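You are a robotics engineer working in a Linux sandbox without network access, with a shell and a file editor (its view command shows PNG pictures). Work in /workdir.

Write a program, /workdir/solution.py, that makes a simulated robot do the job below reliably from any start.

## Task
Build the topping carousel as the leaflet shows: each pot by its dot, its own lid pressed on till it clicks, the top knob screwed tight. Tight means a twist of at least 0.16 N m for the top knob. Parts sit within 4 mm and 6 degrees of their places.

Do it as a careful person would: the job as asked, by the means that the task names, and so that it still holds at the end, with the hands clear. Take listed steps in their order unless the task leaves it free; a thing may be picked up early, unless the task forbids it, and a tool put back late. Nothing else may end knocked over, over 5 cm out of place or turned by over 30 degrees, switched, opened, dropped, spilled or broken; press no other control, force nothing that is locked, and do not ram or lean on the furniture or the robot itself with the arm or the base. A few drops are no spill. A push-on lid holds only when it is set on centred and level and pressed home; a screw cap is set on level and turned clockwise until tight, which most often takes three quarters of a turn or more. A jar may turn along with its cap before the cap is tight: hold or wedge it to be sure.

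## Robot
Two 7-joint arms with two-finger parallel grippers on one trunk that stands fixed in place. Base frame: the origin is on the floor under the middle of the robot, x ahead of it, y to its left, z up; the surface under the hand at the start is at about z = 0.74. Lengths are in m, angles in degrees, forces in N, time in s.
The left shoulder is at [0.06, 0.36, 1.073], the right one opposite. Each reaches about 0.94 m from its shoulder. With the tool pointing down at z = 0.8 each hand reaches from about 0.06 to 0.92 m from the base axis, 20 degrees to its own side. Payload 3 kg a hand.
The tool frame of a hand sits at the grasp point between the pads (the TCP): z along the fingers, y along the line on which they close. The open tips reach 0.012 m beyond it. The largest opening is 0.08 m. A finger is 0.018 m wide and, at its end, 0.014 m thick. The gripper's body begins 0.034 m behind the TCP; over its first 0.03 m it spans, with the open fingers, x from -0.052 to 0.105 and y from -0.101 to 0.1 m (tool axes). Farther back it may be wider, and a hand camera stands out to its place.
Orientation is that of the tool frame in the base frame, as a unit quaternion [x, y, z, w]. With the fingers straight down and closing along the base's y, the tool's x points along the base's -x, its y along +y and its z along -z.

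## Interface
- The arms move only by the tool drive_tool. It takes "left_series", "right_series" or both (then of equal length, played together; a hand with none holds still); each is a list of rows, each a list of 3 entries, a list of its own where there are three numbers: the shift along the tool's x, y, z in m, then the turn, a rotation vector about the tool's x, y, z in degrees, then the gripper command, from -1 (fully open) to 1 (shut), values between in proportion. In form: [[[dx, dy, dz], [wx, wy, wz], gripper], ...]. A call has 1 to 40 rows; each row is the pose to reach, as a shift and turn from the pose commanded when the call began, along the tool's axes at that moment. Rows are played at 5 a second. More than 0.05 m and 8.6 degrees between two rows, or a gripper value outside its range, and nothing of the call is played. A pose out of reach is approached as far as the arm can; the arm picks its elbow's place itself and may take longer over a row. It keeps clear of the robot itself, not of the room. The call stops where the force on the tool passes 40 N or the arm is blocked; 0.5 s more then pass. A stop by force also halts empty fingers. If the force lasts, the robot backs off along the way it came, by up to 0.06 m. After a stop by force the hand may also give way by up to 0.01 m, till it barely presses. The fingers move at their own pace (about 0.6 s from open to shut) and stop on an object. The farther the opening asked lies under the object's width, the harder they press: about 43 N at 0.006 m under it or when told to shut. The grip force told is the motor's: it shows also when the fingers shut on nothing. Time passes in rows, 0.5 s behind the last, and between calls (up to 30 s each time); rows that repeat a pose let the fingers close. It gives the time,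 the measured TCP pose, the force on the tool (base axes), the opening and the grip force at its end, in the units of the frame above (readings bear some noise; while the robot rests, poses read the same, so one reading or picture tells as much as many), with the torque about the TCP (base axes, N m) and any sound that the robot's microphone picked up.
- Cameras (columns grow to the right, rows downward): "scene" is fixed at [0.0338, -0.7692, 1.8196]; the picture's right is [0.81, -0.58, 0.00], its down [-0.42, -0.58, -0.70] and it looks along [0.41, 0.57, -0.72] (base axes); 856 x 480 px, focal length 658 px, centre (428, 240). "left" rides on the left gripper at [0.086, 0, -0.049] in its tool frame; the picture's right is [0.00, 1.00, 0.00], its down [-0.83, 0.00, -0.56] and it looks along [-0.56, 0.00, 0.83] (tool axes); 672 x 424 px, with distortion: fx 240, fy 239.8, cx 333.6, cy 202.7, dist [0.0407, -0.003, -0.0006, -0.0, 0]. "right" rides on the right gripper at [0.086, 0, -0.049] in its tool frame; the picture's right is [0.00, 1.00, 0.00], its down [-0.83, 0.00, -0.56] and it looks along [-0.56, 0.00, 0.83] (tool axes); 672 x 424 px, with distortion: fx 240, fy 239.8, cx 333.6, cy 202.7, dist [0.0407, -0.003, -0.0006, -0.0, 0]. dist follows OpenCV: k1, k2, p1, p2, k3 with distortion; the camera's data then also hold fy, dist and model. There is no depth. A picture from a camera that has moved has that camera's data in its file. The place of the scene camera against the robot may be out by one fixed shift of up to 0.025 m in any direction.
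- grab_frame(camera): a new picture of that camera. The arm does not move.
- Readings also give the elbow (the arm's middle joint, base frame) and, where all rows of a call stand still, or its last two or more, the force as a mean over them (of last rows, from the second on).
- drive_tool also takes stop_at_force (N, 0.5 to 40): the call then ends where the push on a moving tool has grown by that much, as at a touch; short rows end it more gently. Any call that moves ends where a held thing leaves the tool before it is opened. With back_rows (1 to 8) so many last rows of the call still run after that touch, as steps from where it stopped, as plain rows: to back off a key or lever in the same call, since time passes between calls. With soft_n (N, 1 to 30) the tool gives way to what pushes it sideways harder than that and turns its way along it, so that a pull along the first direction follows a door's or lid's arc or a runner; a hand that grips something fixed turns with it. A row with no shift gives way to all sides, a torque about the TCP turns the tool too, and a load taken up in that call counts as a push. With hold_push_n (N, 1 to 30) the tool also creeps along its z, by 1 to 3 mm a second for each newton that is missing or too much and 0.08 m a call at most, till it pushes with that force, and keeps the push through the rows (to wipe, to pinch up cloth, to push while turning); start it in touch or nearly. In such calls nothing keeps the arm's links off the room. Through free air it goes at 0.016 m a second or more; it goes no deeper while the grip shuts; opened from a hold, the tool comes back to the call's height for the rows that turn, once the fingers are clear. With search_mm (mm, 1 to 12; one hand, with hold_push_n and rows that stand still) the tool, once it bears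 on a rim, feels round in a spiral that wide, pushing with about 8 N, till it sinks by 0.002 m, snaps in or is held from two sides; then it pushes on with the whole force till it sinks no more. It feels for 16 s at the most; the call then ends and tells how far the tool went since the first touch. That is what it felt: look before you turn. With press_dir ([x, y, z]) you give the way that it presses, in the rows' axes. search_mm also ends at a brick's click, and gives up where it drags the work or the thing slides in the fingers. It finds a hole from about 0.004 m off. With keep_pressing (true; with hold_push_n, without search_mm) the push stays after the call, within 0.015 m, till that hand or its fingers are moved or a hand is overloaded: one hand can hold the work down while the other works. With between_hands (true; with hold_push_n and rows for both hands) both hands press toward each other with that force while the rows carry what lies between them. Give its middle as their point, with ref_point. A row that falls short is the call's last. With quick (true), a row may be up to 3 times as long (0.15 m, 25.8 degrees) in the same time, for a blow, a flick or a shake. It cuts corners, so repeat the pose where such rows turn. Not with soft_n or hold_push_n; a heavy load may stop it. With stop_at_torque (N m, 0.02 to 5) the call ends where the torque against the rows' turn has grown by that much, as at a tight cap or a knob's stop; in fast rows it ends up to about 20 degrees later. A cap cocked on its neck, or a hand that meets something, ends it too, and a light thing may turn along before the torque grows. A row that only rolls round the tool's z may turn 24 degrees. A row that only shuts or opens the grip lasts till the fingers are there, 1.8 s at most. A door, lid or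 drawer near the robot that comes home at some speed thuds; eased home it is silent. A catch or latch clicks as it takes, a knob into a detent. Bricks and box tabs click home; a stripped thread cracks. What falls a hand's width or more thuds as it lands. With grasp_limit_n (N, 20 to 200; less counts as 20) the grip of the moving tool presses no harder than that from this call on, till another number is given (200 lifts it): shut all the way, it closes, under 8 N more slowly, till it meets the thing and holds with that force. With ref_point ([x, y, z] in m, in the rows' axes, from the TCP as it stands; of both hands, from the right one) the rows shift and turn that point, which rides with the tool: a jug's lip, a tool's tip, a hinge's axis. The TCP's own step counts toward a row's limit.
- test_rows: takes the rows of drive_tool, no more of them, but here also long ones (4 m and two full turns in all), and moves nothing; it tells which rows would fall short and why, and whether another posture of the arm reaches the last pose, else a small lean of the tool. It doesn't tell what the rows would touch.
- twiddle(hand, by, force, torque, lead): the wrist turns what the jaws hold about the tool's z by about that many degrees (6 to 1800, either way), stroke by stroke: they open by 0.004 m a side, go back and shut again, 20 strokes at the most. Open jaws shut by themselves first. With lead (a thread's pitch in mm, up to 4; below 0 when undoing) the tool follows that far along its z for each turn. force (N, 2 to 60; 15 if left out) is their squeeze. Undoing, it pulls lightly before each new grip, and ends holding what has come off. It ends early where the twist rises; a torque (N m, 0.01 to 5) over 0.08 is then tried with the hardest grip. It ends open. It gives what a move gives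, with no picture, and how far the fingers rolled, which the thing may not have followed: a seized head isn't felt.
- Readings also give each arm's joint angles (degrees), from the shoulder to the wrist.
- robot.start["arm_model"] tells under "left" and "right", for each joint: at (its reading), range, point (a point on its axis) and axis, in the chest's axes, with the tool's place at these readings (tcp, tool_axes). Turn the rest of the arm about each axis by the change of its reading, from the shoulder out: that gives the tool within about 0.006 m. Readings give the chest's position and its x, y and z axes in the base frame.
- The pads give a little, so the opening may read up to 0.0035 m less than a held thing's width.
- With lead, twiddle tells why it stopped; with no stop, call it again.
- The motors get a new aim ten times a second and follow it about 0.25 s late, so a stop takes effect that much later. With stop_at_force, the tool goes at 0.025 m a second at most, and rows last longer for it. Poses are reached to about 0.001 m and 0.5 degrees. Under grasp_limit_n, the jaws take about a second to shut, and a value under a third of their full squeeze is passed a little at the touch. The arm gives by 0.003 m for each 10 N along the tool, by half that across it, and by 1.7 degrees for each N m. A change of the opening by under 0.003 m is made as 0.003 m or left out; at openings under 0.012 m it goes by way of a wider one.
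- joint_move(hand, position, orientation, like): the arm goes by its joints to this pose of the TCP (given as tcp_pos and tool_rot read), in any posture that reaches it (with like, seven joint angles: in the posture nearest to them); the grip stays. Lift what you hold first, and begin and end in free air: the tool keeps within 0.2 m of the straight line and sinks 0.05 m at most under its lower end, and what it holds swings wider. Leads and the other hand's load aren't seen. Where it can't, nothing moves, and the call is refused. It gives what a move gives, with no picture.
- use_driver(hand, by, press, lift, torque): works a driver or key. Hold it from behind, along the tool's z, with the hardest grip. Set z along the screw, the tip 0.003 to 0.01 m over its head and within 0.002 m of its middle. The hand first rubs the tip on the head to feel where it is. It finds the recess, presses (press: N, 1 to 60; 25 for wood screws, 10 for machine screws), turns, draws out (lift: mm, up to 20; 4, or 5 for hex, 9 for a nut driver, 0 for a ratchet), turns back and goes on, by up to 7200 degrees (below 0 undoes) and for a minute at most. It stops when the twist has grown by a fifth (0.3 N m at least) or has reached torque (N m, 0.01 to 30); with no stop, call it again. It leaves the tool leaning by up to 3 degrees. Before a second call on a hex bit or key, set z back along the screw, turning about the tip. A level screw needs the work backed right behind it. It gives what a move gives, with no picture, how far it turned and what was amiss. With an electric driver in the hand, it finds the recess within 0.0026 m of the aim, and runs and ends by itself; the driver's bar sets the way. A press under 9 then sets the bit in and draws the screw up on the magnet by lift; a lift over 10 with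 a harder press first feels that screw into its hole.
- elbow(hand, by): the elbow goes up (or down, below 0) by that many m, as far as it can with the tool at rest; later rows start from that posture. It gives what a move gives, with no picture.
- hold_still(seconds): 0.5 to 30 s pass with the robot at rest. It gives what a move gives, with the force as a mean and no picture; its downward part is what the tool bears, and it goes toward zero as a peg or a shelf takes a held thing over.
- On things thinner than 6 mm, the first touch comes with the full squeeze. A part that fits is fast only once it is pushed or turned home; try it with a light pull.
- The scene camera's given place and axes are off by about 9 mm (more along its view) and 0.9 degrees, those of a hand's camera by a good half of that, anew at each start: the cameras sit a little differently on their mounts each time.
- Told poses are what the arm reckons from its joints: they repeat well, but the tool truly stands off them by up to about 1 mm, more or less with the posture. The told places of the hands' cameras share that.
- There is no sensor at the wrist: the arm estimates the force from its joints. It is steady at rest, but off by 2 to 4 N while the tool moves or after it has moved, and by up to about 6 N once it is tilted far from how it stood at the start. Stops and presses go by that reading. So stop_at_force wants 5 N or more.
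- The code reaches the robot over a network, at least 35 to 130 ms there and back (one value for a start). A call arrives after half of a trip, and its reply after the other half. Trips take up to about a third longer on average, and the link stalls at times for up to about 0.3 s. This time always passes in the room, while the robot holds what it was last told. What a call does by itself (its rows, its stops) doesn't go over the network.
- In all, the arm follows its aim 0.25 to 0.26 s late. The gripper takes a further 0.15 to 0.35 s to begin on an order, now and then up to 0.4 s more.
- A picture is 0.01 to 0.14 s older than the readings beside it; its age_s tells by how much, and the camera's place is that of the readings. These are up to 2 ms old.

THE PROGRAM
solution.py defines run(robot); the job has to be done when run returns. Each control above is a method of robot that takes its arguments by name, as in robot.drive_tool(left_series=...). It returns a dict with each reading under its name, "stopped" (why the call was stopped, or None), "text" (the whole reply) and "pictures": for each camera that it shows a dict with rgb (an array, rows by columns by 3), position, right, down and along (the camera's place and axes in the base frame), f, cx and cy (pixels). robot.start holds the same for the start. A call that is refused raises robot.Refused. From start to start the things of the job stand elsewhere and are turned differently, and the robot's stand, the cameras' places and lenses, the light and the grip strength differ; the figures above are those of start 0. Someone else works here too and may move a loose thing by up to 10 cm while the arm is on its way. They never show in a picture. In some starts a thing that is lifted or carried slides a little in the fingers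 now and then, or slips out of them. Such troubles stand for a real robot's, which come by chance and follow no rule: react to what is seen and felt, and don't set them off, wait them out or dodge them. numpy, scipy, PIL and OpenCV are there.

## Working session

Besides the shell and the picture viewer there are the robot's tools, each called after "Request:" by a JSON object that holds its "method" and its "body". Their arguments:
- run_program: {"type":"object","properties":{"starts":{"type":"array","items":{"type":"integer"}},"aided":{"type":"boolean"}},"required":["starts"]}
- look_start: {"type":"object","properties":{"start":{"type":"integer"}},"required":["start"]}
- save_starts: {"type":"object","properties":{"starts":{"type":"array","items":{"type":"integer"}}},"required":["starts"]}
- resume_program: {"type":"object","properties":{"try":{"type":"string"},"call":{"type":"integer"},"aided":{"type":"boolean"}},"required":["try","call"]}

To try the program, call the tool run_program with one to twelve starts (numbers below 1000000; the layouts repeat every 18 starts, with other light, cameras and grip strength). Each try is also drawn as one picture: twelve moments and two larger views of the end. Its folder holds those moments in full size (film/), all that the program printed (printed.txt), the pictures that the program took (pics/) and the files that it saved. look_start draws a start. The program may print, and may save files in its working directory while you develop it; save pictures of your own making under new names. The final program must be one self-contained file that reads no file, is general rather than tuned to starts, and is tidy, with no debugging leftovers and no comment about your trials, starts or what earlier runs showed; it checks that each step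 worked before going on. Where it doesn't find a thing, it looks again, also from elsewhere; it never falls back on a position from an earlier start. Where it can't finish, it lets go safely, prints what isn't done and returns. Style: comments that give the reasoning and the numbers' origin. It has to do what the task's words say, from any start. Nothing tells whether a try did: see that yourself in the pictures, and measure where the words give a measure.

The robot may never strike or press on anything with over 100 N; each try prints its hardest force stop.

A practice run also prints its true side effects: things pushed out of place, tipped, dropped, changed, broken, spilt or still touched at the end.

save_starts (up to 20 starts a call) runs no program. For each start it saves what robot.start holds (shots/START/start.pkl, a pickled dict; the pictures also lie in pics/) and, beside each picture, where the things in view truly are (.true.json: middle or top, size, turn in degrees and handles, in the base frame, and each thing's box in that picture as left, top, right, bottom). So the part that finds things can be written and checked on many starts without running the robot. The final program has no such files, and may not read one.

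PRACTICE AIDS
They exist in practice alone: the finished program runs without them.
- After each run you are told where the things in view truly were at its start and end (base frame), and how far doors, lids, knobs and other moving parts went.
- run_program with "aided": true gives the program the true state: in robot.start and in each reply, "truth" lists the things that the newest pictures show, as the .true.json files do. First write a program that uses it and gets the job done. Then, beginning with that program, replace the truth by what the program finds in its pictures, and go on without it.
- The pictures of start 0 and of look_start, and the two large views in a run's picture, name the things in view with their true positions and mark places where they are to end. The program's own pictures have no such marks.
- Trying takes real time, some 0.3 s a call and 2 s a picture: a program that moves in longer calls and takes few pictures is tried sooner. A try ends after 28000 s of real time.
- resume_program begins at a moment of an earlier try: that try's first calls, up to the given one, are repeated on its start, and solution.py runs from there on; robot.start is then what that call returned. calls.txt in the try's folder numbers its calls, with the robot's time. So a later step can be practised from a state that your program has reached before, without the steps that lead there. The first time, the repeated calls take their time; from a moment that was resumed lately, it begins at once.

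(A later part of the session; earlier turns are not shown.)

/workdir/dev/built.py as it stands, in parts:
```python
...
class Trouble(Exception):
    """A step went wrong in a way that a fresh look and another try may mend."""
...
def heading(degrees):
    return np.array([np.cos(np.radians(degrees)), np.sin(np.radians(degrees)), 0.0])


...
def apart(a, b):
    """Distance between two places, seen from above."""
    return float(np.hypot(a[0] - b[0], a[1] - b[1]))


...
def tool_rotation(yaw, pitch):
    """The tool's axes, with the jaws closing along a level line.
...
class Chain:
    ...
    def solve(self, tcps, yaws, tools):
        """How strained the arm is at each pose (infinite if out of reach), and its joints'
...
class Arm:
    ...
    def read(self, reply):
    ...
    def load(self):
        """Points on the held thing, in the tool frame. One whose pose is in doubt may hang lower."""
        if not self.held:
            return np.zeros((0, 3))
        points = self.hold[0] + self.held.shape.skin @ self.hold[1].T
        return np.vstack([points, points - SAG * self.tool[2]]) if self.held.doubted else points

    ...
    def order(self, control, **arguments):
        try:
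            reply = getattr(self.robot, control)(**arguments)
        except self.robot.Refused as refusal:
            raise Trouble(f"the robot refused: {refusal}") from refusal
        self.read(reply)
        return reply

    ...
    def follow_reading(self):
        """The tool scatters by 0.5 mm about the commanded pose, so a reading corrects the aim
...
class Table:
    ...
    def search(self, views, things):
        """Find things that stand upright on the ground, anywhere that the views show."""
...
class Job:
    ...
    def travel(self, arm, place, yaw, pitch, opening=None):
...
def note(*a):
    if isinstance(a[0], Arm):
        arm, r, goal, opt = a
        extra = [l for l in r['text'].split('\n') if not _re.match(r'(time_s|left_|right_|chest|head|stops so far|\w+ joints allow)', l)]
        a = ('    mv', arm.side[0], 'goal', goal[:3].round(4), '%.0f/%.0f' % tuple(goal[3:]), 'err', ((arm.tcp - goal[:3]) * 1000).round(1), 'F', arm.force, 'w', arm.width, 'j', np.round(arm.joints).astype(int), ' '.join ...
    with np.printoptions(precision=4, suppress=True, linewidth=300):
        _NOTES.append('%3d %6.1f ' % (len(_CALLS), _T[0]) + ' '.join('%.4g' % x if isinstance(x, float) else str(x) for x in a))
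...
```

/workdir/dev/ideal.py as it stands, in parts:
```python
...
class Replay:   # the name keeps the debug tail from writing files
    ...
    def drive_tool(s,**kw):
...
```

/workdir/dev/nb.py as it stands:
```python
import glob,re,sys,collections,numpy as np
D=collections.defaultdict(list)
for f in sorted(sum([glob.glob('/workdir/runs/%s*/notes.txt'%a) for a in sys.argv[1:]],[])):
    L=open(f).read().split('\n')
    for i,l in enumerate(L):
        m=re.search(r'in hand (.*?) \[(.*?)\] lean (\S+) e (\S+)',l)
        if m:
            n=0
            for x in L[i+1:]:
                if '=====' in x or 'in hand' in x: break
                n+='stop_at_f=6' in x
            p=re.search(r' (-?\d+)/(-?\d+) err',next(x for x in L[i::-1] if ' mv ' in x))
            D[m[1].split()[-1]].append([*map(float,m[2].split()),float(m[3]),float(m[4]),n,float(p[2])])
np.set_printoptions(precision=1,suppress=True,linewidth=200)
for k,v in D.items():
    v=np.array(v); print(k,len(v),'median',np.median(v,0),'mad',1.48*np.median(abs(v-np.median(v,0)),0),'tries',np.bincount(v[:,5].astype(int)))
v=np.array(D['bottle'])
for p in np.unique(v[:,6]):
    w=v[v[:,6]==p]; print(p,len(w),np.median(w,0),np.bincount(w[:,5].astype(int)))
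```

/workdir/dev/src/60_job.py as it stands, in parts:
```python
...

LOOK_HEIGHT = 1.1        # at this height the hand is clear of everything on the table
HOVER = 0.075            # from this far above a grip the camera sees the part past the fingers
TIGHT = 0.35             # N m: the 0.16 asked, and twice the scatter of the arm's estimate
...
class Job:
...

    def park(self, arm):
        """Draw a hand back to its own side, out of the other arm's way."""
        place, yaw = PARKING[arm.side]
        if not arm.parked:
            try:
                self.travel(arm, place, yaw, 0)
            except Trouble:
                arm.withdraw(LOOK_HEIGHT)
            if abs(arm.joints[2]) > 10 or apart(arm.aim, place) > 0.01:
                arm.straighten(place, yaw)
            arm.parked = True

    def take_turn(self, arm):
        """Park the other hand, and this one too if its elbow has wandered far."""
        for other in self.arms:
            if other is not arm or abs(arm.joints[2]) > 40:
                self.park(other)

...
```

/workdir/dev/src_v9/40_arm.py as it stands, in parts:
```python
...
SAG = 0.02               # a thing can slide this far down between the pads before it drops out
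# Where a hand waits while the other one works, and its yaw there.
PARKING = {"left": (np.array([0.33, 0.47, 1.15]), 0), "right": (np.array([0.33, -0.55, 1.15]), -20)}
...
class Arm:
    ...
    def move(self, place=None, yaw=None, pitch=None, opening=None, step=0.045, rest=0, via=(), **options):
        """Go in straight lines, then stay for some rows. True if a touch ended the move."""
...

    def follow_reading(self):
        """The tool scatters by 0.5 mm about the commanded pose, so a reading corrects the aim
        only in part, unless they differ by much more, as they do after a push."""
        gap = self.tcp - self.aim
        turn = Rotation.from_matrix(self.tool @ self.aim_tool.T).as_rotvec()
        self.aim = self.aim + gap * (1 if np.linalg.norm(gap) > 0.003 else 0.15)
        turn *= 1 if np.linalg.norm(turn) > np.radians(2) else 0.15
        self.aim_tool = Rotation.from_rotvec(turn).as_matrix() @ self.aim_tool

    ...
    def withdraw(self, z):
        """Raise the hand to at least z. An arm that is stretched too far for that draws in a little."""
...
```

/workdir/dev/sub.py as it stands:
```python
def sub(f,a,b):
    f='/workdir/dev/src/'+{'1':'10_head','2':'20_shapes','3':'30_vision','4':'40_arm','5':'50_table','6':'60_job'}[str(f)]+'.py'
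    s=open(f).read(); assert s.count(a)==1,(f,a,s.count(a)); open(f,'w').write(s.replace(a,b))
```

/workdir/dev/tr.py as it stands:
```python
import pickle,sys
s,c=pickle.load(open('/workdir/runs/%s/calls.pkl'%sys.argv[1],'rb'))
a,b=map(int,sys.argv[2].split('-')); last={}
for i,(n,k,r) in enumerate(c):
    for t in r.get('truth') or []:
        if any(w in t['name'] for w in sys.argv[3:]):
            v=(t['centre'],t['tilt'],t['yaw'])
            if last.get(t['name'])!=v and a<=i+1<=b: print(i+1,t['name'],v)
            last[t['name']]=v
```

```bash
cd /workdir/dev; cat > flips.py <<'EOF'
import glob,re,sys,numpy as np
R=[];bad=[]
for f in sorted(sum([glob.glob('/workdir/runs/%s*/notes.txt'%a) for a in sys.argv[1:]],[])):
    L=open(f).read().split('\n'); hist={'l':[],'r':[]}
    for i,l in enumerate(L):
        m=re.search(r'mv (\w) goal \[(.*?)\] (\S+) err .* j \[(.*?)\]',l)
        if m:
            g=np.array(m[2].split(),float); j=np.array(m[4].split(),float); h=hist[m[1]]
            if abs(g[0]-0.33)<1e-3 and abs(g[2]-1.15)<1e-3:
                # joints when the way began
                k=i
                while 'route '+{'l':'left','r':'right'}[m[1]] not in L[k] and k>0: k-=1
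                prev=[x for x in h if x[0]<k]
                if prev: R.append((abs(prev[-1][2][2]),abs(j[2]),prev[-1][2][1],j[1]))
            elif abs(j[2])>95: bad.append((f[14:-10],l[:140]))
            h.append((i,g,j))
        s=re.search(r'straighten (\w+) \[(.*?)\] (\S+)',l)
        if s:
            j=np.array(s[2].split(','),float)
            if abs(j[2])>5 or float(s[3])>0: print(f[14:-10],l)
R=np.array(R)
for lo,hi in ((0,10),(10,20),(20,30),(30,40),(40,50),(50,60),(60,180)):
    r=R[(R[:,0]>=lo)&(R[:,0]<hi)]; print(lo,hi,len(r),'flipped',(r[:,1]>90).sum(), np.percentile(r[:,1],[50,90,100]) if len(r) else '')
print(len(bad)); [print(b) for b in bad[:14]]
EOF
python3 flips.py 04
```

```text
047_start94 211  512.4 straighten left [-136.7, 63.3, 138.3, 142.8, -33.4, 98.7, 10.5] 0
0 10 152 flipped 0 [17.5 31.9 39. ]
10 20 77 flipped 0 [13.  32.8 42. ]
20 30 77 flipped 0 [10. 14. 43.]
30 40 38 flipped 2 [ 13.5  22.  136. ]
40 50 54 flipped 7 [ 26. 135. 150.]
50 60 54 flipped 11 [ 28.  146.9 152. ]
60 180 60 flipped 46 [141.5 149.  152. ]
26
('041_start66', '138  340.4     mv r goal [ 0.4175 -0.3847  1.1135] 41/-4 err [ 0.3 -0.6 -0.5] F [-0.3 -0.7 -0.7] w 0.08 j [-128   48  137  142  -32   84  -1')
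('041_start66', '378 1003.0     mv l goal [ 0.437  -0.2675  0.831 ] 10/0 err [ 0.  -0.4  0.9] F [-1.7  0.   0.9] w 0.07 j [-86 -64 128  76  52  64  45]  ')
('041_start66', '380 1006.2     mv l goal [ 0.4391 -0.2679  0.777 ] 10/-0 err [-0.5 -0.4  0.7] F [-0.7 -0.4  1.5] w 0.07 j [-88 -70 131  74  55  60  45] stop')
('041_start66', '382 1008.2     mv l goal [ 0.4391 -0.2673  0.756 ] 10/-0 err [-0.1 -0.6  1. ] F [-0.7 -0.6  1.1] w 0.07 j [-89 -72 132  73  56  59  45] stop')
('041_start66', '383 1010.1     mv l goal [ 0.4391 -0.2674  0.7562] 10/-0 err [ 0.  -0.7  0.8] F [-0.7 -0.5  1. ] w 0.0548 j [-89 -72 132  73  56  59  45]  ')
('041_start66', '384 1016.1     mv l goal [0.585  0.0916 0.8755] 40/0 err [-0.8  0.2  0. ] F [ 0.  -0.3 -0.1] w 0.0548 j [-92 -49 114 115  56  57  32]  ')
('041_start66', '386 1018.4     mv l goal [0.5856 0.0925 0.8479] 40/0 err [-0.4  0.2 -0.6] F [-1.6  0.6  1.8] w 0.0548 j [-94 -51 117 114  59  55  31] stop_a')
('041_start66', '387 1022.2     mv l goal [0.5855 0.0925 0.8252] 40/0 err [ 0.4 -0.8  5.6] F [-0.8  0.5  3.7] w 0.0548 j [-96 -52 119 114  60  53  30] stop_a')
('041_start66', '388 1025.7     mv l goal [0.5855 0.0925 0.8132] 40/0 err [ 0.8 -0.6 15.5] F [-0.7  0.4  4.4] w 0.0548 j [-96 -53 119 114  60  53  31] stop_a')
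('041_start66', '389 1028.2     mv l goal [0.5855 0.0925 0.8287] 40/0 err [ 1.3 -0.3  0.9] F [-1.2  0.7  0.5] w 0.0707 j [-96 -53 119 114  60  53  31]  ')
('041_start66', '390 1029.6     mv l goal [0.5857 0.0925 0.9038] 40/0 err [ 0.1 -0.1 -2. ] F [-0.6  0.2 -0.6] w 0.0707 j [-90 -47 111 115  53  59  34]  ')
('044_start77', '326  920.9     mv l goal [0.6094 0.2697 1.0456] 20/30 err [-0.4 -0.1  0.4] F [0.1 2.1 0.8] w 0.0361 j [ 120   17 -108  139    1   21   33]  ')
('045_start84', '351  846.5     mv l goal [ 0.3499 -0.269   0.831 ] 0/0 err [ 0.6  0.1 -0.6] F [-1.   2.   1.2] w 0.07 j [-82 -52 139  90  41  54  43]  ')
('045_start84', '353  849.6     mv l goal [ 0.3513 -0.2701  0.777 ] 0/-0 err [ 0.2  0.3 -0.1] F [-3.   1.5  0. ] w 0.07 j [-84 -58 141  88  44  50  42] stop_')
```

```bash
cd /workdir/dev; python3 tr.py 047_start94 249-276 "red lid" "salsa" | awk '$1==249||$1==250||$1==253||$1==256||$1==259||$1==262||$1==265||$1==268||$1==271||$1==274'; python3 - <<'EOF'
import pickle
s,c=pickle.load(open('/workdir/runs/047_start94/calls.pkl','rb'))
for n in (211,306):
    r=c[n-1][2]; print(c[n-1][0], {k:v for k,v in c[n-1][1].items() if 'series' not in k}); print(r['text'][:900])
EOF
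```

```text
249 red lid ([0.633, -0.088, 0.838], 1, -56.0)
250 salsa pot ([0.633, -0.088, 0.802], 0, -92.0)
250 red lid ([0.633, -0.089, 0.828], 1, -56.0)
253 salsa pot ([0.633, -0.089, 0.802], 1, -91.0)
253 red lid ([0.633, -0.089, 0.829], 1, -56.0)
256 salsa pot ([0.633, -0.087, 0.802], 0, -91.0)
256 red lid ([0.633, -0.087, 0.827], 1, -56.0)
259 salsa pot ([0.632, -0.088, 0.802], 0, -92.0)
259 red lid ([0.631, -0.088, 0.829], 1, -56.0)
262 red lid ([0.634, -0.088, 0.83], 1, -56.0)
265 salsa pot ([0.632, -0.087, 0.802], 0, -91.0)
265 red lid ([0.633, -0.09, 0.831], 1, -56.0)
268 salsa pot ([0.633, -0.087, 0.802], 0, -91.0)
268 red lid ([0.63, -0.09, 0.831], 0, -56.0)
271 red lid ([0.635, -0.09, 0.831], 1, -56.0)
274 salsa pot ([0.633, -0.088, 0.802], 2, -91.0)
274 red lid ([0.633, -0.085, 0.829], 3, -56.0)
joint_move {'hand': 'left', 'position': [0.33, 0.47, 1.15], 'like': [-22.173857995240315, -49.96369769379537, 0.0, 149.54833179494355, 0.0035053516923389235, 80.4113709618193, -22.17331167207964], 'orientation': [0.0, 1.0, 0.0, 0.0]}
time_s: 512.4
left_tcp_pos: [0.345, 0.4602, 1.1386]
left_tool_rot: [0.081, 0.995, -0.012, -0.059]
left_contact_force: [0.1, -0.1, -0.6]
left_torque: [-0.15, 0.0, -0.13]
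left_width: 0.0702
left_grasp_force: 0.1
left_joint angles: [-136.7, 63.3, 138.3, 142.8, -33.4, 98.7, 10.5]
left_elbow: [-0.088, 0.5751, 1.2701]
right_tcp_pos: [0.3299, -0.55, 1.15]
right_tool_rot: [0.174, 0.985, 0.0, 0.0]
right_contact_force: [-0.1, -1.0, 0.9]
right_torque: [-0.06, -0.13, -0.04]
right_width: 0.0159
right_grasp_force: 0.0
right_joint angles: [-34.0, -42.1, -0.9, 145.1, -0.6, 77.0, -14.4]
right_elbow: [-0.066, -0.2771, 1.3631]
the left forearm leant on something, up to 35 N
chest position: [-0.0, 0.0001, 1.0732]
chest axes: [[1.0, 0.0, 0.0], [0.0, 1.0, -0.0001], [0.0, 0.0001, 1.0]]
stops so far: 1
stopped (left hand): the arm was blocked; the commanded pose is now the measured one
drive_tool {}
time_s: 716.5
left_tcp_pos: [0.3984, 0.4813, 1.1107]
left_tool_rot: [0.245, 0.964, 0.02, -0.101]
left_contact_force: [-0.8, -1.5, -0.9]
left_torque: [0.04, -0.09, -0.1]
left_width: 0.0412
left_grasp_force: 0.1
left_joint angles: [-125.2, 56.3, 127.8, 136.8, -41.9, 98.7, -6.6]
left_elbow: [-0.022, 0.589, 1.29]
right_tcp_pos: [0.3288, -0.5504, 1.1482]
right_tool_rot: [0.175, 0.985, 0.002, 0.0]
right_contact_force: [0.1, -0.9, -0.5]
right_torque: [-0.16, 0.04, -0.15]
right_width: 0.0708
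right_grasp_force: 0.1
right_joint angles: [-31.8, -42.2, -2.8, 145.4, -1.7, 76.9, -13.5]
right_elbow: [-0.0708, -0.2839, 1.362]
left joints allow a turn about the tool's z of: [220.0, -140.0]
the left forearm leant on something, up to 18 N
chest position: [-0.0002, -0.0, 1.0732]
chest axes: [[1.0, -0.0001, 0.0002], [0.0001, 1.0, 0.0], [-0.0002, 0.0, 1.0]]
stops so far: 2
stopped in row 7 (left hand): the ar
```

```bash
cd /workdir/dev; cat > leant.py <<'EOF'
import pickle,glob,sys,re,numpy as np
for pre in sys.argv[1:]:
  for d in sorted(glob.glob('/workdir/runs/%s*'%pre)):
    try: s,c=pickle.load(open(d+'/calls.pkl','rb'))
    except Exception as e: continue
    room=re.search(r'room (\S+) (\S+) (\S+)',open(d+'/notes.txt').read())
    best=(0,0,0)
    for i,(n,k,r) in enumerate(c):
        t=r.get('text','') if isinstance(r,dict) else ''
        for l in t.split('\n'):
            if 'leant' in l or 'blocked' in l or 'bump' in l or 'struck' in l: print(d[14:],i+1,n,l[:120])
        if isinstance(r,dict) and 'left_elbow' in r: best=max(best,(r['left_elbow'][1],i+1,round(r['left_joint angles'][2])))
    if room and float(room[2])<0.8 and pre>='04': print('   ',d[14:],'left end %.2f'%float(room[2]),'elbow y max',best)
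EOF
python3 leant.py 02 03 04; grep -rn "elbow(" /workdir/runs/*/calls.txt | head -3
```

```text
    040_start57 left end 0.78 elbow y max (0.5859, 194, 141)
    043_start72 left end 0.78 elbow y max (0.5662, 312, 27)
    043_start74 left end 0.78 elbow y max (0.5469, 296, 21)
    044_start75 left end 0.78 elbow y max (0.5861, 321, -39)
    044_start76 left end 0.68 elbow y max (0.451, 42, -2)
    046_start90 left end 0.78 elbow y max (0.5368, 346, 16)
    047_start92 left end 0.78 elbow y max (0.5712, 400, 142)
    047_start93 left end 0.78 elbow y max (0.6121, 327, -40)
047_start94 211 joint_move the left forearm leant on something, up to 35 N
047_start94 211 joint_move stopped (left hand): the arm was blocked; the commanded pose is now the measured one
047_start94 306 drive_tool the left forearm leant on something, up to 18 N
047_start94 306 drive_tool stopped in row 7 (left hand): the arm was blocked; the commanded pose is now the measured one
    047_start94 left end 0.68 elbow y max (0.589, 306, 128)
```

```bash
cd /workdir; cat dev/build.py | head -40; sed -n '205,213p' runs/047_start94/calls.txt | cut -c1-120; cat > solution.py <<'EOF'
import pickle
def run(robot):
    s,c=pickle.load(open('/workdir/runs/047_start94/calls.pkl','rb'))
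    def show(tag,r): print(tag,r['time_s'],r['left_tcp_pos'],r['left_joint angles'],r['left_elbow'],r['stopped'],[l for l in r['text'].split('\n') if 'elbow ' in l or 'leant' in l])
    show('start',robot.start)
    r=robot.elbow(hand='left',by=0.3); show('elbow',r)
    rows=c[209][1]['left_series']; print(c[209][0],len(rows))
    r=robot.drive_tool(**c[209][1]); show('park',r)
EOF
```

```text
import glob,sys,re
src=''.join(open(f).read() for f in sorted(glob.glob('/workdir/dev/src/[0-9]*.py')))
dev=src+open('/workdir/dev/debug.py').read()
open('/workdir/dev/built.py','w').write(dev)
if __name__=='__main__':
    final=''.join(l for l in src.splitlines(True) if '# DBG' not in l)
    open('/workdir/solution.py','w').write(final if 'final' in sys.argv else dev+(open('/workdir/dev/faults.py').read() if 'faults' in sys.argv else ''))
    compile(final,'f','exec'); print(len(final.splitlines()),'lines')
205 498.0 s drive_tool
206 501.5 s drive_tool
207 503.1 s drive_tool
208 504.5 s drive_tool
209 504.6 s grab_frame
210 510.0 s drive_tool
211 512.4 s joint_move
212 518.7 s drive_tool
213 520.5 s drive_tool
```

Request:
{"method": "resume_program", "body": {"try": "047_start94", "call": 209}}

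```text
start 94: the program ran to its end; ended at 511 s after 2 calls; force stops 0; side effects: none; picture: runs/048_start94/film.png
truly, at the start (base frame, m): marble foot middle [0.632, -0.001, 0.829], turned -91.0 degrees; bearing ring middle [0.571, 0.584, 0.746], turned -179.0 degrees; turntable middle [0.594, 0.288, 0.764], turned -87.0 degrees; salsa pot middle [0.603, -0.244, 0.765], turned -90.0 degrees; sour cream pot middle [0.71, -0.168, 0.765], turned -86.0 degrees; guacamole pot middle [0.521, -0.162, 0.765], turned -90.0 degrees; cheese dip pot middle [0.685, -0.244, 0.765], turned -90.0 degrees; pickled onion pot middle [0.603, -0.162, 0.765], turned -90.0 degrees; sweet corn pot middle [0.438, -0.185, 0.761], turned -77.0 degrees; spacer column middle [0.707, 0.597, 0.77], turned -87.0 degrees; bottle tier middle [0.762, 0.279, 0.759], turned -87.0 degrees; red sauce bottle middle [0.926, -0.226, 0.785], turned 46.0 degrees; green sauce bottle middle [0.916, -0.147, 0.785], turned 89.0 degrees; red lid middle [0.539, -0.514, 0.747], turned -56.0 degrees; white lid middle [0.603, -0.326, 0.751], turned -90.0 degrees; green lid middle [0.659, -0.507, 0.747], turned 161.0 degrees
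truly, at the end (base frame, m): marble foot middle [0.632, -0.001, 0.829], turned -91.0 degrees; turntable middle [0.632, -0.001, 0.796], turned -91.0 degrees; salsa pot middle [0.631, -0.089, 0.802], turned -93.0 degrees; sour cream pot middle [0.707, -0.046, 0.802], turned -89.0 degrees; guacamole pot middle [0.708, 0.041, 0.802], turned -23.0 degrees; cheese dip pot middle [0.633, 0.085, 0.802], turned -92.0 degrees; pickled onion pot middle [0.558, 0.043, 0.802], turned -13.0 degrees; sweet corn pot middle [0.557, -0.043, 0.802], turned -71.0 degrees; bottle tier middle [0.762, 0.279, 0.759], turned -87.0 degrees; red sauce bottle middle [0.926, -0.226, 0.785], turned 46.0 degrees; green sauce bottle middle [0.916, -0.147, 0.785], turned 89.0 degrees; red lid middle [0.539, -0.514, 0.747], turned -56.0 degrees; white lid middle [0.603, -0.326, 0.751], turned -90.0 degrees; green lid middle [0.659, -0.507, 0.747], turned 161.0 degrees; orange lid middle [0.633, 0.085, 0.82], turned -170.0 degrees; purple lid middle [0.558, 0.043, 0.82], turned -91.0 degrees
start 504.6 [0.6312, 0.083, 0.902] [-35.7, 51.1, 65.6, 110.3, -44.4, 46.8, -41.1] [0.3209, 0.4549, 1.2449] None []
elbow 506.5 [0.6321, 0.0838, 0.9018] [-2.9, 27.7, 27.8, 113.0, 2.7, 36.6, -70.7] [0.273, 0.3321, 1.319] None []
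drive_tool 19
park 510.9 [0.3301, 0.4699, 1.1497] [-31.7, -50.3, 7.1, 149.4, 5.5, 80.9, -28.0] [-0.0969, 0.251, 1.338] None []
```

```bash
cd /workdir/dev; cat > e2.py <<'EOF'
import sys; sys.path.insert(0,'/workdir/dev')
from sub import sub
sub(4,'''    def straighten(self, place, yaw):
        """Go there by the joints and end with the elbow up. Under rows it wanders round, and
        near the shoulder it can flip over, until a joint is at its end."""
        tool = tool_rotation([yaw], [0])
        # Should the robot find no way, a stop farther ahead leaves the arm more room to unwind.
        for stop in place + np.outer([0, 0.05, 0.1, 0.15, 0.2], heading(0)):
            angles = self.chain.solve(stop[None], [yaw], tool)[1][0]
            with contextlib.suppress(Trouble):
                self.order("joint_move", hand=self.side, position=stop.tolist(), like=angles.tolist(),
                           orientation=Rotation.from_matrix(tool[0]).as_quat().tolist())
                break
        else:
            raise Trouble(f"the {self.side} arm found no way to unwind")
        self.aim, self.aim_tool = stop, tool[0]
        self.follow_reading()
''','''    def raise_elbow(self):
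        """Under rows the elbow wanders round, as the third joint's angle shows. From 30 degrees
        on, it can flip over when the hand comes near the shoulder, and swing out to the wall."""
        if abs(self.joints[2]) > 20:
            with contextlib.suppress(Trouble):
                self.order("elbow", hand=self.side, by=0.3)
                self.follow_reading()
                note("elbow", self.side, self.joints)  # DBG

    def straighten(self, place, yaw):
        """Go there by the joints, and end in the posture that the plans count on."""
        tool = tool_rotation([yaw], [0])
        # Should the robot find no way, a stop farther ahead leaves the arm more room to unwind.
        for stop in place + np.outer([0, 0.05, 0.1, 0.15, 0.2], heading(0)):
            self.raise_elbow()
            angles = self.chain.solve(stop[None], [yaw], tool)[1][0]
            with contextlib.suppress(Trouble):
                reply = self.order("joint_move", hand=self.side, position=stop.tolist(), like=angles.tolist(),
                                   orientation=Rotation.from_matrix(tool[0]).as_quat().tolist())
                self.aim, self.aim_tool = stop, tool[0]
                self.follow_reading()
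                if not reply["stopped"]:
                    break
        else:
            raise Trouble(f"the {self.side} arm found no way to unwind")
''')
sub(6,'''        if not arm.parked:
            try:
                self.travel(arm, place, yaw, 0)
''','''        if not arm.parked:
            arm.raise_elbow()
            try:
                self.travel(arm, place, yaw, 0)
''')
EOF
python3 e2.py; python3 build.py; awk 'length>108' src/*.py | grep -v DBG
```

```text
2109 lines
                reply = self.order("joint_move", hand=self.side, position=stop.tolist(), like=angles.tolist(),
```

Request:
{"method": "run_program", "body": {"starts": [94,97,98,99,100,101], "aided": true}}

```text
start 94: the program ran to its end; ended at 1028 s after 362 calls; force stops 0; side effects: none; picture: runs/049_start94/film.png
truly, at the start (base frame, m): marble foot middle [0.632, -0.001, 0.829], turned -91.0 degrees; bearing ring middle [0.571, 0.584, 0.746], turned -179.0 degrees; turntable middle [0.594, 0.288, 0.764], turned -87.0 degrees; salsa pot middle [0.603, -0.244, 0.765], turned -90.0 degrees; sour cream pot middle [0.71, -0.168, 0.765], turned -86.0 degrees; guacamole pot middle [0.521, -0.162, 0.765], turned -90.0 degrees; cheese dip pot middle [0.685, -0.244, 0.765], turned -90.0 degrees; pickled onion pot middle [0.603, -0.162, 0.765], turned -90.0 degrees; sweet corn pot middle [0.438, -0.185, 0.761], turned -77.0 degrees; spacer column middle [0.707, 0.597, 0.77], turned -87.0 degrees; bottle tier middle [0.762, 0.279, 0.759], turned -87.0 degrees; red sauce bottle middle [0.926, -0.226, 0.785], turned 46.0 degrees; green sauce bottle middle [0.916, -0.147, 0.785], turned 89.0 degrees; red lid middle [0.539, -0.514, 0.747], turned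 -56.0 degrees; white lid middle [0.603, -0.326, 0.751], turned -90.0 degrees; green lid middle [0.659, -0.507, 0.747], turned 161.0 degrees
truly, at the end (base frame, m): marble foot middle [0.632, -0.001, 0.829], turned -91.0 degrees; turntable middle [0.632, 0.0, 0.796], turned -89.0 degrees; salsa pot middle [0.634, -0.087, 0.802], turned -91.0 degrees; sour cream pot middle [0.708, -0.041, 0.802], turned -46.0 degrees; guacamole pot middle [0.705, 0.045, 0.802], turned -20.0 degrees; cheese dip pot middle [0.63, 0.086, 0.802], turned -90.0 degrees; sweet corn pot middle [0.558, -0.045, 0.802], turned -69.0 degrees; spacer column middle [0.631, 0.0, 0.846], turned -87.0 degrees; bottle tier middle [0.632, 0.0, 0.89], turned -90.0 degrees; green sauce bottle middle [0.632, -0.055, 0.925], turned 159.0 degrees; red lid middle [0.634, -0.087, 0.82], turned -56.0 degrees; white lid middle [0.708, -0.041, 0.82], turned -88.0 degrees; green lid middle [0.705, 0.045, 0.82], turned -156.0 degrees; orange lid middle [0.63, 0.086, 0.82], turned -77.0 degrees; purple lid middle [0.556, 0.042, 0.82], turned -90.0 degrees; yellow lid middle [0.558, -0.045, 0.82], turned -19.0 degrees
turntable: it slipped out of the fingers
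white pot: it slipped out of the fingers
The carousel is built.

start 97: the program ran to its end; ended at 1059 s after 388 calls; force stops 0; side effects: none; picture: runs/049_start97/film.png
truly, at the start (base frame, m): marble foot middle [0.599, 0.333, 0.829], turned 15.0 degrees; bearing ring middle [0.563, 0.88, 0.746], turned -6.0 degrees; turntable middle [0.606, 0.608, 0.764], turned -90.0 degrees; salsa pot middle [0.597, 0.06, 0.765], turned -91.0 degrees; sour cream pot middle [0.68, 0.141, 0.765], turned -91.0 degrees; guacamole pot middle [0.5, 0.155, 0.765], turned -76.0 degrees; cheese dip pot middle [0.679, 0.059, 0.765], turned -91.0 degrees; pickled onion pot middle [0.598, 0.142, 0.765], turned -91.0 degrees; sweet corn pot middle [0.515, 0.061, 0.765], turned -91.0 degrees; spacer column middle [0.369, 0.795, 0.77], turned -62.0 degrees; bottle tier middle [0.773, 0.59, 0.759], turned -90.0 degrees; red sauce bottle middle [0.777, 0.121, 0.789], turned 117.0 degrees; green sauce bottle middle [0.776, 0.228, 0.785], turned 135.0 degrees; red lid middle [0.513, -0.103, 0.751], turned -91.0 degrees; white lid middle [0.596, -0.022, 0.751], turned -91.0 degrees; green lid middle [0.763, -0.186, 0.747], turned 154.0 degrees
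truly, at the end (base frame, m): turntable middle [0.599, 0.333, 0.796], turned -93.0 degrees; salsa pot middle [0.595, 0.246, 0.802], turned -93.0 degrees; sour cream pot middle [0.671, 0.286, 0.802], turned -161.0 degrees; guacamole pot middle [0.676, 0.374, 0.802], turned -78.0 degrees; cheese dip pot middle [0.603, 0.419, 0.802], turned 131.0 degrees; pickled onion pot middle [0.525, 0.38, 0.802], turned -94.0 degrees; sweet corn pot middle [0.522, 0.293, 0.802], turned -95.0 degrees; spacer column middle [0.598, 0.332, 0.846], turned -62.0 degrees; bottle tier middle [0.599, 0.332, 0.89], turned -92.0 degrees; red sauce bottle middle [0.602, 0.387, 0.925], turned 117.0 degrees; green sauce bottle middle [0.596, 0.277, 0.925], turned 135.0 degrees; red lid middle [0.595, 0.246, 0.82], turned -68.0 degrees; white lid middle [0.671, 0.286, 0.82], turned -89.0 degrees; green lid middle [0.676, 0.374, 0.82], turned 156.0 degrees; orange lid middle [0.603, 0.419, 0.82], turned -71.0 degrees; purple lid middle [0.525, 0.38, 0.82], turned -89.0 degrees
green lid: it slipped out of the fingers
red lid: it slipped out of the fingers
The carousel is built.

start 98: the program ran to its end; ended at 1016 s after 358 calls; force stops 0; side effects: none; picture: runs/049_start98/film.png
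truly, at the start (base frame, m): marble foot middle [0.682, 0.303, 0.829], turned -89.0 degrees; bearing ring middle [0.644, 0.839, 0.746], turned -174.0 degrees; turntable middle [0.656, 0.558, 0.764], turned -90.0 degrees; salsa pot middle [0.653, 0.006, 0.765], turned -90.0 degrees; sour cream pot middle [0.746, 0.104, 0.765], turned -143.0 degrees; guacamole pot middle [0.408, 0.163, 0.761], turned 165.0 degrees; cheese dip pot middle [0.735, 0.006, 0.765], turned -90.0 degrees; pickled onion pot middle [0.653, 0.088, 0.765], turned -90.0 degrees; sweet corn pot middle [0.571, 0.006, 0.765], turned -90.0 degrees; spacer column middle [0.467, 0.695, 0.77], turned -168.0 degrees; bottle tier middle [0.823, 0.54, 0.759], turned -90.0 degrees; red sauce bottle middle [0.53, 0.276, 0.785], turned -27.0 degrees; green sauce bottle middle [0.913, 0.204, 0.785], turned 117.0 degrees; red lid middle [0.59, -0.296, 0.747], turned -50.0 degrees; white lid middle [0.653, -0.076, 0.751], turned -90.0 degrees; green lid middle [0.735, -0.158, 0.751], turned -90.0 degrees
truly, at the end (base frame, m): marble foot middle [0.682, 0.303, 0.829], turned -89.0 degrees; turntable middle [0.682, 0.303, 0.796], turned -93.0 degrees; salsa pot middle [0.678, 0.217, 0.802], turned -104.0 degrees; sour cream pot middle [0.755, 0.256, 0.802], turned -145.0 degrees; guacamole pot middle [0.759, 0.342, 0.802], turned 161.0 degrees; cheese dip pot middle [0.686, 0.389, 0.802], turned -63.0 degrees; pickled onion pot middle [0.61, 0.35, 0.802], turned -93.0 degrees; sweet corn pot middle [0.605, 0.264, 0.802], turned -92.0 degrees; spacer column middle [0.683, 0.303, 0.846], turned -169.0 degrees; bottle tier middle [0.682, 0.302, 0.89], turned -94.0 degrees; red sauce bottle middle [0.686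, 0.357, 0.925], turned -57.0 degrees; green sauce bottle middle [0.678, 0.247, 0.925], turned 137.0 degrees; red lid middle [0.678, 0.217, 0.82], turned -51.0 degrees; white lid middle [0.755, 0.256, 0.82], turned -88.0 degrees; green lid middle [0.759, 0.342, 0.82], turned -88.0 degrees; orange lid middle [0.686, 0.389, 0.82], turned -40.0 degrees
The carousel is built.

start 99: the program ran to its end; ended at 1022 s after 365 calls; force stops 0; side effects: none; picture: runs/049_start99/film.png
truly, at the start (base frame, m): marble foot middle [0.618, 0.252, 0.829], turned -90.0 degrees; bearing ring middle [0.766, 0.648, 0.75], turned -90.0 degrees; turntable middle [0.606, 0.508, 0.764], turned -90.0 degrees; salsa pot middle [0.603, -0.044, 0.765], turned -90.0 degrees; sour cream pot middle [0.685, 0.038, 0.765], turned -90.0 degrees; guacamole pot middle [0.521, 0.038, 0.765], turned -90.0 degrees; cheese dip pot middle [0.685, -0.044, 0.765], turned -90.0 degrees; pickled onion pot middle [0.603, 0.038, 0.765], turned -90.0 degrees; sweet corn pot middle [0.521, -0.044, 0.765], turned -90.0 degrees; spacer column middle [0.502, 0.705, 0.77], turned -61.0 degrees; bottle tier middle [0.773, 0.49, 0.759], turned -90.0 degrees; red sauce bottle middle [0.756, 0.007, 0.789], turned 22.0 degrees; green sauce bottle middle [0.88, -0.051, 0.785], turned 60.0 degrees; red lid middle [0.66, -0.319, 0.747], turned -135.0 degrees; white lid middle [0.603, -0.126, 0.751], turned -90.0 degrees; green lid middle [0.768, -0.206, 0.751], turned 3.0 degrees
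truly, at the end (base frame, m): turntable middle [0.619, 0.253, 0.796], turned -93.0 degrees; salsa pot middle [0.613, 0.165, 0.802], turned -90.0 degrees; sour cream pot middle [0.69, 0.205, 0.802], turned -143.0 degrees; guacamole pot middle [0.695, 0.292, 0.802], turned -93.0 degrees; cheese dip pot middle [0.623, 0.339, 0.802], turned 137.0 degrees; pickled onion pot middle [0.546, 0.299, 0.802], turned -93.0 degrees; sweet corn pot middle [0.542, 0.214, 0.802], turned -34.0 degrees; bottle tier middle [0.619, 0.252, 0.89], turned -95.0 degrees; red sauce bottle middle [0.623, 0.307, 0.925], turned 22.0 degrees; green sauce bottle middle [0.614, 0.198, 0.925], turned 110.0 degrees; red lid middle [0.613, 0.165, 0.82], turned -135.0 degrees; white lid middle [0.69, 0.205, 0.82], turned -89.0 degrees; green lid middle [0.695, 0.292, 0.82], turned 122.0 degrees; orange lid middle [0.623, 0.339, 0.82], turned -41.0 degrees; purple lid middle [0.546, 0.299, 0.82], turned -92.0 degrees; yellow lid middle [0.542, 0.214, 0.82], turned -113.0 degrees
The carousel is built.

start 100: the program ran to its end; ended at 1013 s after 367 calls; force stops 0; side effects: none; picture: runs/049_start100/film.png
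truly, at the start (base frame, m): marble foot middle [0.644, 0.281, 0.829], turned -107.0 degrees; bearing ring middle [0.716, 0.816, 0.746], turned 51.0 degrees; turntable middle [0.654, 0.547, 0.764], turned -90.0 degrees; salsa pot middle [0.661, 0.009, 0.765], turned -89.0 degrees; sour cream pot middle [0.755, 0.1, 0.765], turned -137.0 degrees; guacamole pot middle [0.35, 0.158, 0.761], turned 105.0 degrees; cheese dip pot middle [0.743, 0.01, 0.765], turned -89.0 degrees; pickled onion pot middle [0.66, 0.091, 0.765], turned -89.0 degrees; sweet corn pot middle [0.579, 0.008, 0.765], turned -89.0 degrees; spacer column middle [0.814, 0.778, 0.77], turned 143.0 degrees; bottle tier middle [0.821, 0.528, 0.759], turned -90.0 degrees; red sauce bottle middle [0.599, 0.087, 0.789], turned -1.0 degrees; green sauce bottle middle [0.587, -0.155, 0.789], turned 149.0 degrees; red lid middle [0.551, -0.296, 0.747], turned 118.0 degrees; white lid middle [0.661, -0.073, 0.751], turned -89.0 degrees; green lid middle [0.744, -0.154, 0.751], turned -89.0 degrees
truly, at the end (base frame, m): turntable middle [0.644, 0.281, 0.796], turned -88.0 degrees; salsa pot middle [0.648, 0.195, 0.802], turned -92.0 degrees; sour cream pot middle [0.721, 0.241, 0.802], turned -139.0 degrees; guacamole pot middle [0.717, 0.327, 0.802], turned 107.0 degrees; pickled onion pot middle [0.567, 0.322, 0.802], turned -90.0 degrees; sweet corn pot middle [0.571, 0.236, 0.802], turned -90.0 degrees; bottle tier middle [0.644, 0.281, 0.89], turned -88.0 degrees; red sauce bottle middle [0.642, 0.336, 0.925], turned -1.0 degrees; green sauce bottle middle [0.646, 0.227, 0.925], turned 179.0 degrees; red lid middle [0.648, 0.195, 0.82], turned 117.0 degrees; white lid middle [0.721, 0.241,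 0.82], turned -88.0 degrees; green lid middle [0.717, 0.327, 0.82], turned -86.0 degrees; orange lid middle [0.641, 0.368, 0.82], turned -151.0 degrees; purple lid middle [0.567, 0.322, 0.82], turned -90.0 degrees; yellow lid middle [0.571, 0.236, 0.82], turned 10.0 degrees; top knob middle [0.644, 0.281, 0.921], turned 81.0 degrees
The carousel is built.

start 101: the program ran to its end; ended at 970 s after 340 calls; force stops 0; side effects: none; picture: runs/049_start101/film.png
truly, at the start (base frame, m): marble foot middle [0.661, 0.179, 0.829], turned 125.0 degrees; bearing ring middle [0.55, 0.691, 0.746], turned -166.0 degrees; turntable middle [0.606, 0.458, 0.764], turned -90.0 degrees; salsa pot middle [0.603, -0.094, 0.765], turned -90.0 degrees; sour cream pot middle [0.71, -0.021, 0.765], turned 115.0 degrees; guacamole pot middle [0.393, 0.013, 0.761], turned 4.0 degrees; cheese dip pot middle [0.685, -0.094, 0.765], turned -90.0 degrees; pickled onion pot middle [0.603, -0.012, 0.765], turned -90.0 degrees; sweet corn pot middle [0.521, -0.094, 0.765], turned -90.0 degrees; spacer column middle [0.736, 0.721, 0.77], turned 151.0 degrees; bottle tier middle [0.773, 0.44, 0.759], turned -90.0 degrees; red sauce bottle middle [0.772, -0.252, 0.789], turned -176.0 degrees; green sauce bottle middle [0.913, -0.091, 0.785], turned -47.0 degrees; red lid middle [0.51, -0.356, 0.747], turned -81.0 degrees; white lid middle [0.603, -0.176, 0.751], turned -90.0 degrees; green lid middle [0.693, -0.261, 0.751], turned 58.0 degrees
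truly, at the end (base frame, m): turntable middle [0.661, 0.179, 0.796], turned -93.0 degrees; salsa pot middle [0.655, 0.093, 0.802], turned -92.0 degrees; sour cream pot middle [0.733, 0.132, 0.802], turned 112.0 degrees; cheese dip pot middle [0.666, 0.265, 0.802], turned -62.0 degrees; bottle tier middle [0.661, 0.179, 0.89], turned -94.0 degrees; red sauce bottle middle [0.666, 0.233, 0.925], turned -177.0 degrees; green sauce bottle middle [0.657, 0.124, 0.925], turned 7.0 degrees; red lid middle [0.655, 0.093, 0.82], turned -80.0 degrees; white lid middle [0.733, 0.132, 0.82], turned -89.0 degrees; green lid middle [0.739, 0.219, 0.82], turned 98.0 degrees; orange lid middle [0.666, 0.265, 0.82], turned -41.0 degrees; purple lid middle [0.589, 0.226, 0.82], turned -91.0 degrees; yellow lid middle [0.584, 0.14, 0.82], turned 11.0 degrees; top knob middle [0.661, 0.179, 0.921], turned -90.0 degrees
The carousel is built.
```

```bash
cd /workdir/dev; python3 flips.py 049 | cut -c1-170; python3 leant.py 049; grep -h " elbow " ../runs/049*/notes.txt | awk '{print $4,$7}' | tr '\n' ' '; python3 nb.py 046 047 049 | grep -i "lid\|pot"; cat > elb.py <<'EOF'
import pickle,glob,sys,re,numpy as np
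for pre in sys.argv[1:]:
  for d in sorted(glob.glob('/workdir/runs/%s*'%pre)):
    s,c=pickle.load(open(d+'/calls.pkl','rb'))
    room=re.search(r'room (\S+) (\S+) (\S+)',open(d+'/notes.txt').read())
    e=[(round(float(room[2])-r['left_elbow'][1],2),i+1,round(r['left_joint angles'][2]),r['left_tcp_pos']) for i,(n,k,r) in enumerate(c) if 'left_elbow' in r]
    if min(e)[0]<0.26: print(d[14:],room[2][:5],min(e))
EOF
python3 elb.py 04[0-79]
```

```text
0 10 20 flipped 0 [15.5 30.2 34. ]
10 20 13 flipped 0 [ 9.  24.6 42. ]
20 30 12 flipped 0 [15.  22.9 23. ]
30 40 3 flipped 0 [12.  13.6 14. ]
40 50 4 flipped 0 [12.  21.1 22. ]
50 60 7 flipped 0 [26.  39.4 40. ]
60 180 4 flipped 0 [10.5 20.1 24. ]
0
    049_start94 left end 0.68 elbow y max (0.4528, 42, -1)
right -4.9, right 14.5, right -17.0, left 18.1, right 7.3, right -4.7, left 51.5, left 5.9, left 15.9, right 7.8, right -8.4, left -7.6, right -12.8, left -37.8, left -10.2, right -16.4, left 8.0, right -16.2, right 34.0, left 28.3, right 27.4, right -9.0, left 5.2, left 21.1, right 35.0, right -13.7, right -5.4, left 20.8, right -10.9, left 49.3, left 13.1, right 30.0, right 24.4, right -5.0, left -34.1, left -12.5, left 23.4, right 7.0, right -8.2, right -4.8, left -56.6, left -13.0, right -13.4, left 58.3, left 11.5, left 14.4, right -7.8, left 35.9, right 34.1, right 12.5, right 9.3, right -8.6, pot 108 median [ 0.2  0.1 -0.2 -0.1  0.6  1.   0. ] mad [1.  0.4 0.9 0.6 0.  0.  0. ] tries [  0 108]
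lid 109 median [-0.5  0.2  0.2  1.1  0.5  1.   0. ] mad [0.7 0.4 0.7 0.9 0.1 0.  0. ] tries [ 0 91 12  3  2  0  0  0  0  0  1]
040_start57 0.778 (0.19, 194, 141, [0.3295, 0.4714, 1.1479])Traceback (most recent call last):
  File "/workdir/dev/elb.py", line 6, in <module>
    e=[(round(float(room[2])-r['left_elbow'][1],2),i+1,round(r['left_joint angles'][2]),r['left_tcp_pos']) for i,(n,k,r) in enumerate(c) if 'left_elbow' in r]
                    ~~~~^^^
TypeError: 'NoneType' object is not subscriptable
```

```bash
cd /workdir/dev; sed -i 's/^    e=\[/    if not room: continue\n    e=[/' elb.py; python3 elb.py 03[6-9] 04[0-79] 2>&1 | cut -c1-120; grep -h " room " ../runs/04[3-9]*/notes.txt | awk '{printf "%.2f\n",$5}' | sort | uniq -c
```

```text
036_start47 0.822 (0.25, 271, -38, [0.334, 0.4693, 1.1518])
037_start47 0.822 (0.25, 278, 141, [0.3309, 0.4713, 1.1476])
038_start51 0.826 (0.24, 266, -39, [0.3289, 0.4695, 1.1494])
038_start54 0.778 (0.24, 299, 17, [0.6625, 0.6638, 0.7568])
039_start56 0.774 (0.23, 291, 22, [0.691, 0.6704, 0.7902])
039_start57 0.778 (0.16, 360, -41, [0.3299, 0.4701, 1.149])
039_start58 0.682 (0.23, 38, -2, [0.5719, 0.5843, 0.7741])
040_start57 0.778 (0.19, 194, 141, [0.3295, 0.4714, 1.1479])
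041_start67 0.822 (0.22, 309, 47, [0.5913, 0.5528, 0.7755])
042_start47 0.822 (0.24, 125, 141, [0.3297, 0.4695, 1.1487])
042_start49 0.826 (0.25, 126, 142, [0.3293, 0.4701, 1.15])
043_start72 0.778 (0.21, 311, 27, [0.664, 0.6628, 0.756])
043_start74 0.778 (0.23, 293, 22, [0.6919, 0.6711, 0.7915])
044_start75 0.778 (0.19, 321, -39, [0.33, 0.4702, 1.1492])
044_start76 0.678 (0.23, 39, -2, [0.5715, 0.583, 0.7736])
045_start84 0.826 (0.25, 48, 141, [0.3299, 0.4696, 1.1497])
046_start84 0.826 (0.25, 48, 141, [0.3301, 0.4708, 1.1498])
046_start90 0.778 (0.24, 345, 17, [0.664, 0.6613, 0.7567])
047_start92 0.778 (0.21, 400, 142, [0.33, 0.4704, 1.1485])
047_start93 0.782 (0.17, 327, -40, [0.3291, 0.4696, 1.1493])
047_start94 0.682 (0.09, 306, 128, [0.3984, 0.4813, 1.1107])
049_start94 0.682 (0.23, 39, -1, [0.5717, 0.5836, 0.7741])
      3 0.68
      6 0.78
      2 0.82
      5 0.83
      1 0.87
      4 0.88
      9 0.93
      1 0.94
      1 0.95
      2 0.96
      1 0.97
```

```bash
cd /workdir/dev; python3 - <<'EOF'
import pickle,glob,numpy as np
for d in sorted(glob.glob('/workdir/runs/04[3-79]*')+glob.glob('/workdir/runs/039*')):
    try: s,c=pickle.load(open(d+'/calls.pkl','rb'))
    except: continue
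    last=None;prev=None
    for i,(n,k,r) in enumerate(c):
        if 'left_elbow' not in r: continue
        if (n=='drive_tool' and 'left_series' in k) or k.get('hand')=='left':
            j=r['left_joint angles']
            if abs(r['left_tcp_pos'][0]-0.33)<0.01 and r['left_tcp_pos'][2]>1.14 and r['left_elbow'][1]>0.42 and abs(j[2])<90:
                print(d[14:],i+1,'from',prev[0],np.round(prev[1]).astype(int),prev[2][1],'to',np.round(j).astype(int),r['left_elbow'][1])
            if n!='drive_tool' or r['left_tcp_pos'][2]<1.05: prev=(np.round(r['left_tcp_pos'],2),j,r['left_elbow'])
EOF
```

```text
039_start52 341 from [0.59 0.18 1.04] [ 90 -10 -70 134 -50  31  68] 0.3871 to [ 46 -76 -40 146 -40 102  24] 0.6082
039_start57 360 from [0.62 0.08 1.04] [ 91  13 -64 124 -16  28  52] 0.2519 to [ 48 -77 -41 145 -41 104  26] 0.6152
043_start70 355 from [0.6  0.18 1.04] [ 97 -12 -77 133 -53  33  70] 0.395 to [ 48 -76 -40 145 -40 103  25] 0.6129
043_start71 148 from [0.67 0.2  0.89] [ 24  27 -10 110   6  44  41] 0.2849 to [  9 -54 -22 149 -18  84  -3] 0.4231
044_start75 321 from [0.62 0.09 1.04] [ 75  10 -48 123 -24  28  57] 0.273 to [ 42 -72 -39 146 -37  99  21] 0.5861Traceback (most recent call last):
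  File "<stdin>", line 11, in <module>
TypeError: 'NoneType' object is not subscriptable
```

```bash
cd /workdir/dev; python3 - <<'EOF'
import re
p='src/40_arm.py'; s=open(p).read()
a=s.index('    def raise_elbow(self):'); b=s.index('    def follow_reading(self):')
s=s[:a]+'''    def unwind(self, place, yaw):
        """Rise clear of everything and go to a place by the joints, to end with the elbow up.
        False if the robot finds no way."""
        tool = tool_rotation([yaw], [0])
        quaternion = Rotation.from_matrix(tool[0]).as_quat().tolist()
        # A stop farther ahead leaves the arm more room.
        for stop in place + np.outer([0, 0.05, 0.1, 0.15, 0.2], heading(0)):
            with contextlib.suppress(Trouble):
                if self.aim[2] < LOOK_HEIGHT - 0.005:
                    self.withdraw(LOOK_HEIGHT)
                angles = self.chain.solve(stop[None], [yaw], tool)[1][0]
                reply = self.order("joint_move", hand=self.side, position=stop.tolist(),
                                   orientation=quaternion, like=angles.tolist())
                self.aim, self.aim_tool = stop, tool[0]
                self.follow_reading()
                note("straighten", self.side, self.joints, apart(stop, place), reply["stopped"] or "")  # DBG
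                if not reply["stopped"]:
                    if apart(stop, place):
                        self.move(place)
                    return True
            note("no joint way", self.side, self.joints)  # DBG
            with contextlib.suppress(Trouble):     # a raised elbow is nearer to where it should end
                self.order("elbow", hand=self.side, by=0.3)
        return False

'''+s[b:]
s=s.replace('''# Where a hand waits while''','''LOOK_HEIGHT = 1.1        # at this height the hand is clear of everything on the table
# Where a hand waits while''')
open(p,'w').write(s)
p='src/60_job.py'; s=open(p).read()
s=s.replace('''LOOK_HEIGHT = 1.1        # at this height the hand is clear of everything on the table
''','')
a=s.index('    def park(self, arm):'); b=s.index('    def take_turn(self, arm):')
s=s[:a]+'''    def park(self, arm):
        """Draw a hand back to its own side, out of the other arm's way.

        Under rows the elbow wanders round, which the third joint's angle shows. From 30 degrees
        on, rows that pass near the shoulder can swing it out as far as the wall.
        """
        place, yaw = PARKING[arm.side]
        if not arm.parked and (abs(arm.joints[2]) < 20 or not arm.unwind(place, yaw)):
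            with contextlib.suppress(Trouble):
                self.travel(arm, place, yaw, 0)
            if (abs(arm.joints[2]) > 10 or apart(arm.aim, place) > 0.01) and not arm.unwind(place, yaw):
                raise Trouble(f"the {arm.side} arm found no way back")
        arm.parked = True

'''+s[b:]
open(p,'w').write(s)
EOF
grep -n "straighten\|raise_elbow\|LOOK_HEIGHT" src/*.py faults.py | cut -c1-120; python3 build.py; awk 'length>108' src/*.py | grep -v DBG
```

```text
src/40_arm.py:4:LOOK_HEIGHT = 1.1        # at this height the hand is clear of everything on the table
src/40_arm.py:183:                if self.aim[2] < LOOK_HEIGHT - 0.005:
src/40_arm.py:184:                    self.withdraw(LOOK_HEIGHT)
src/40_arm.py:190:                note("straighten", self.side, self.joints, apart(stop, place), reply["stopped"] or "")
src/60_job.py:203:            arm.withdraw(LOOK_HEIGHT)
2106 lines
```

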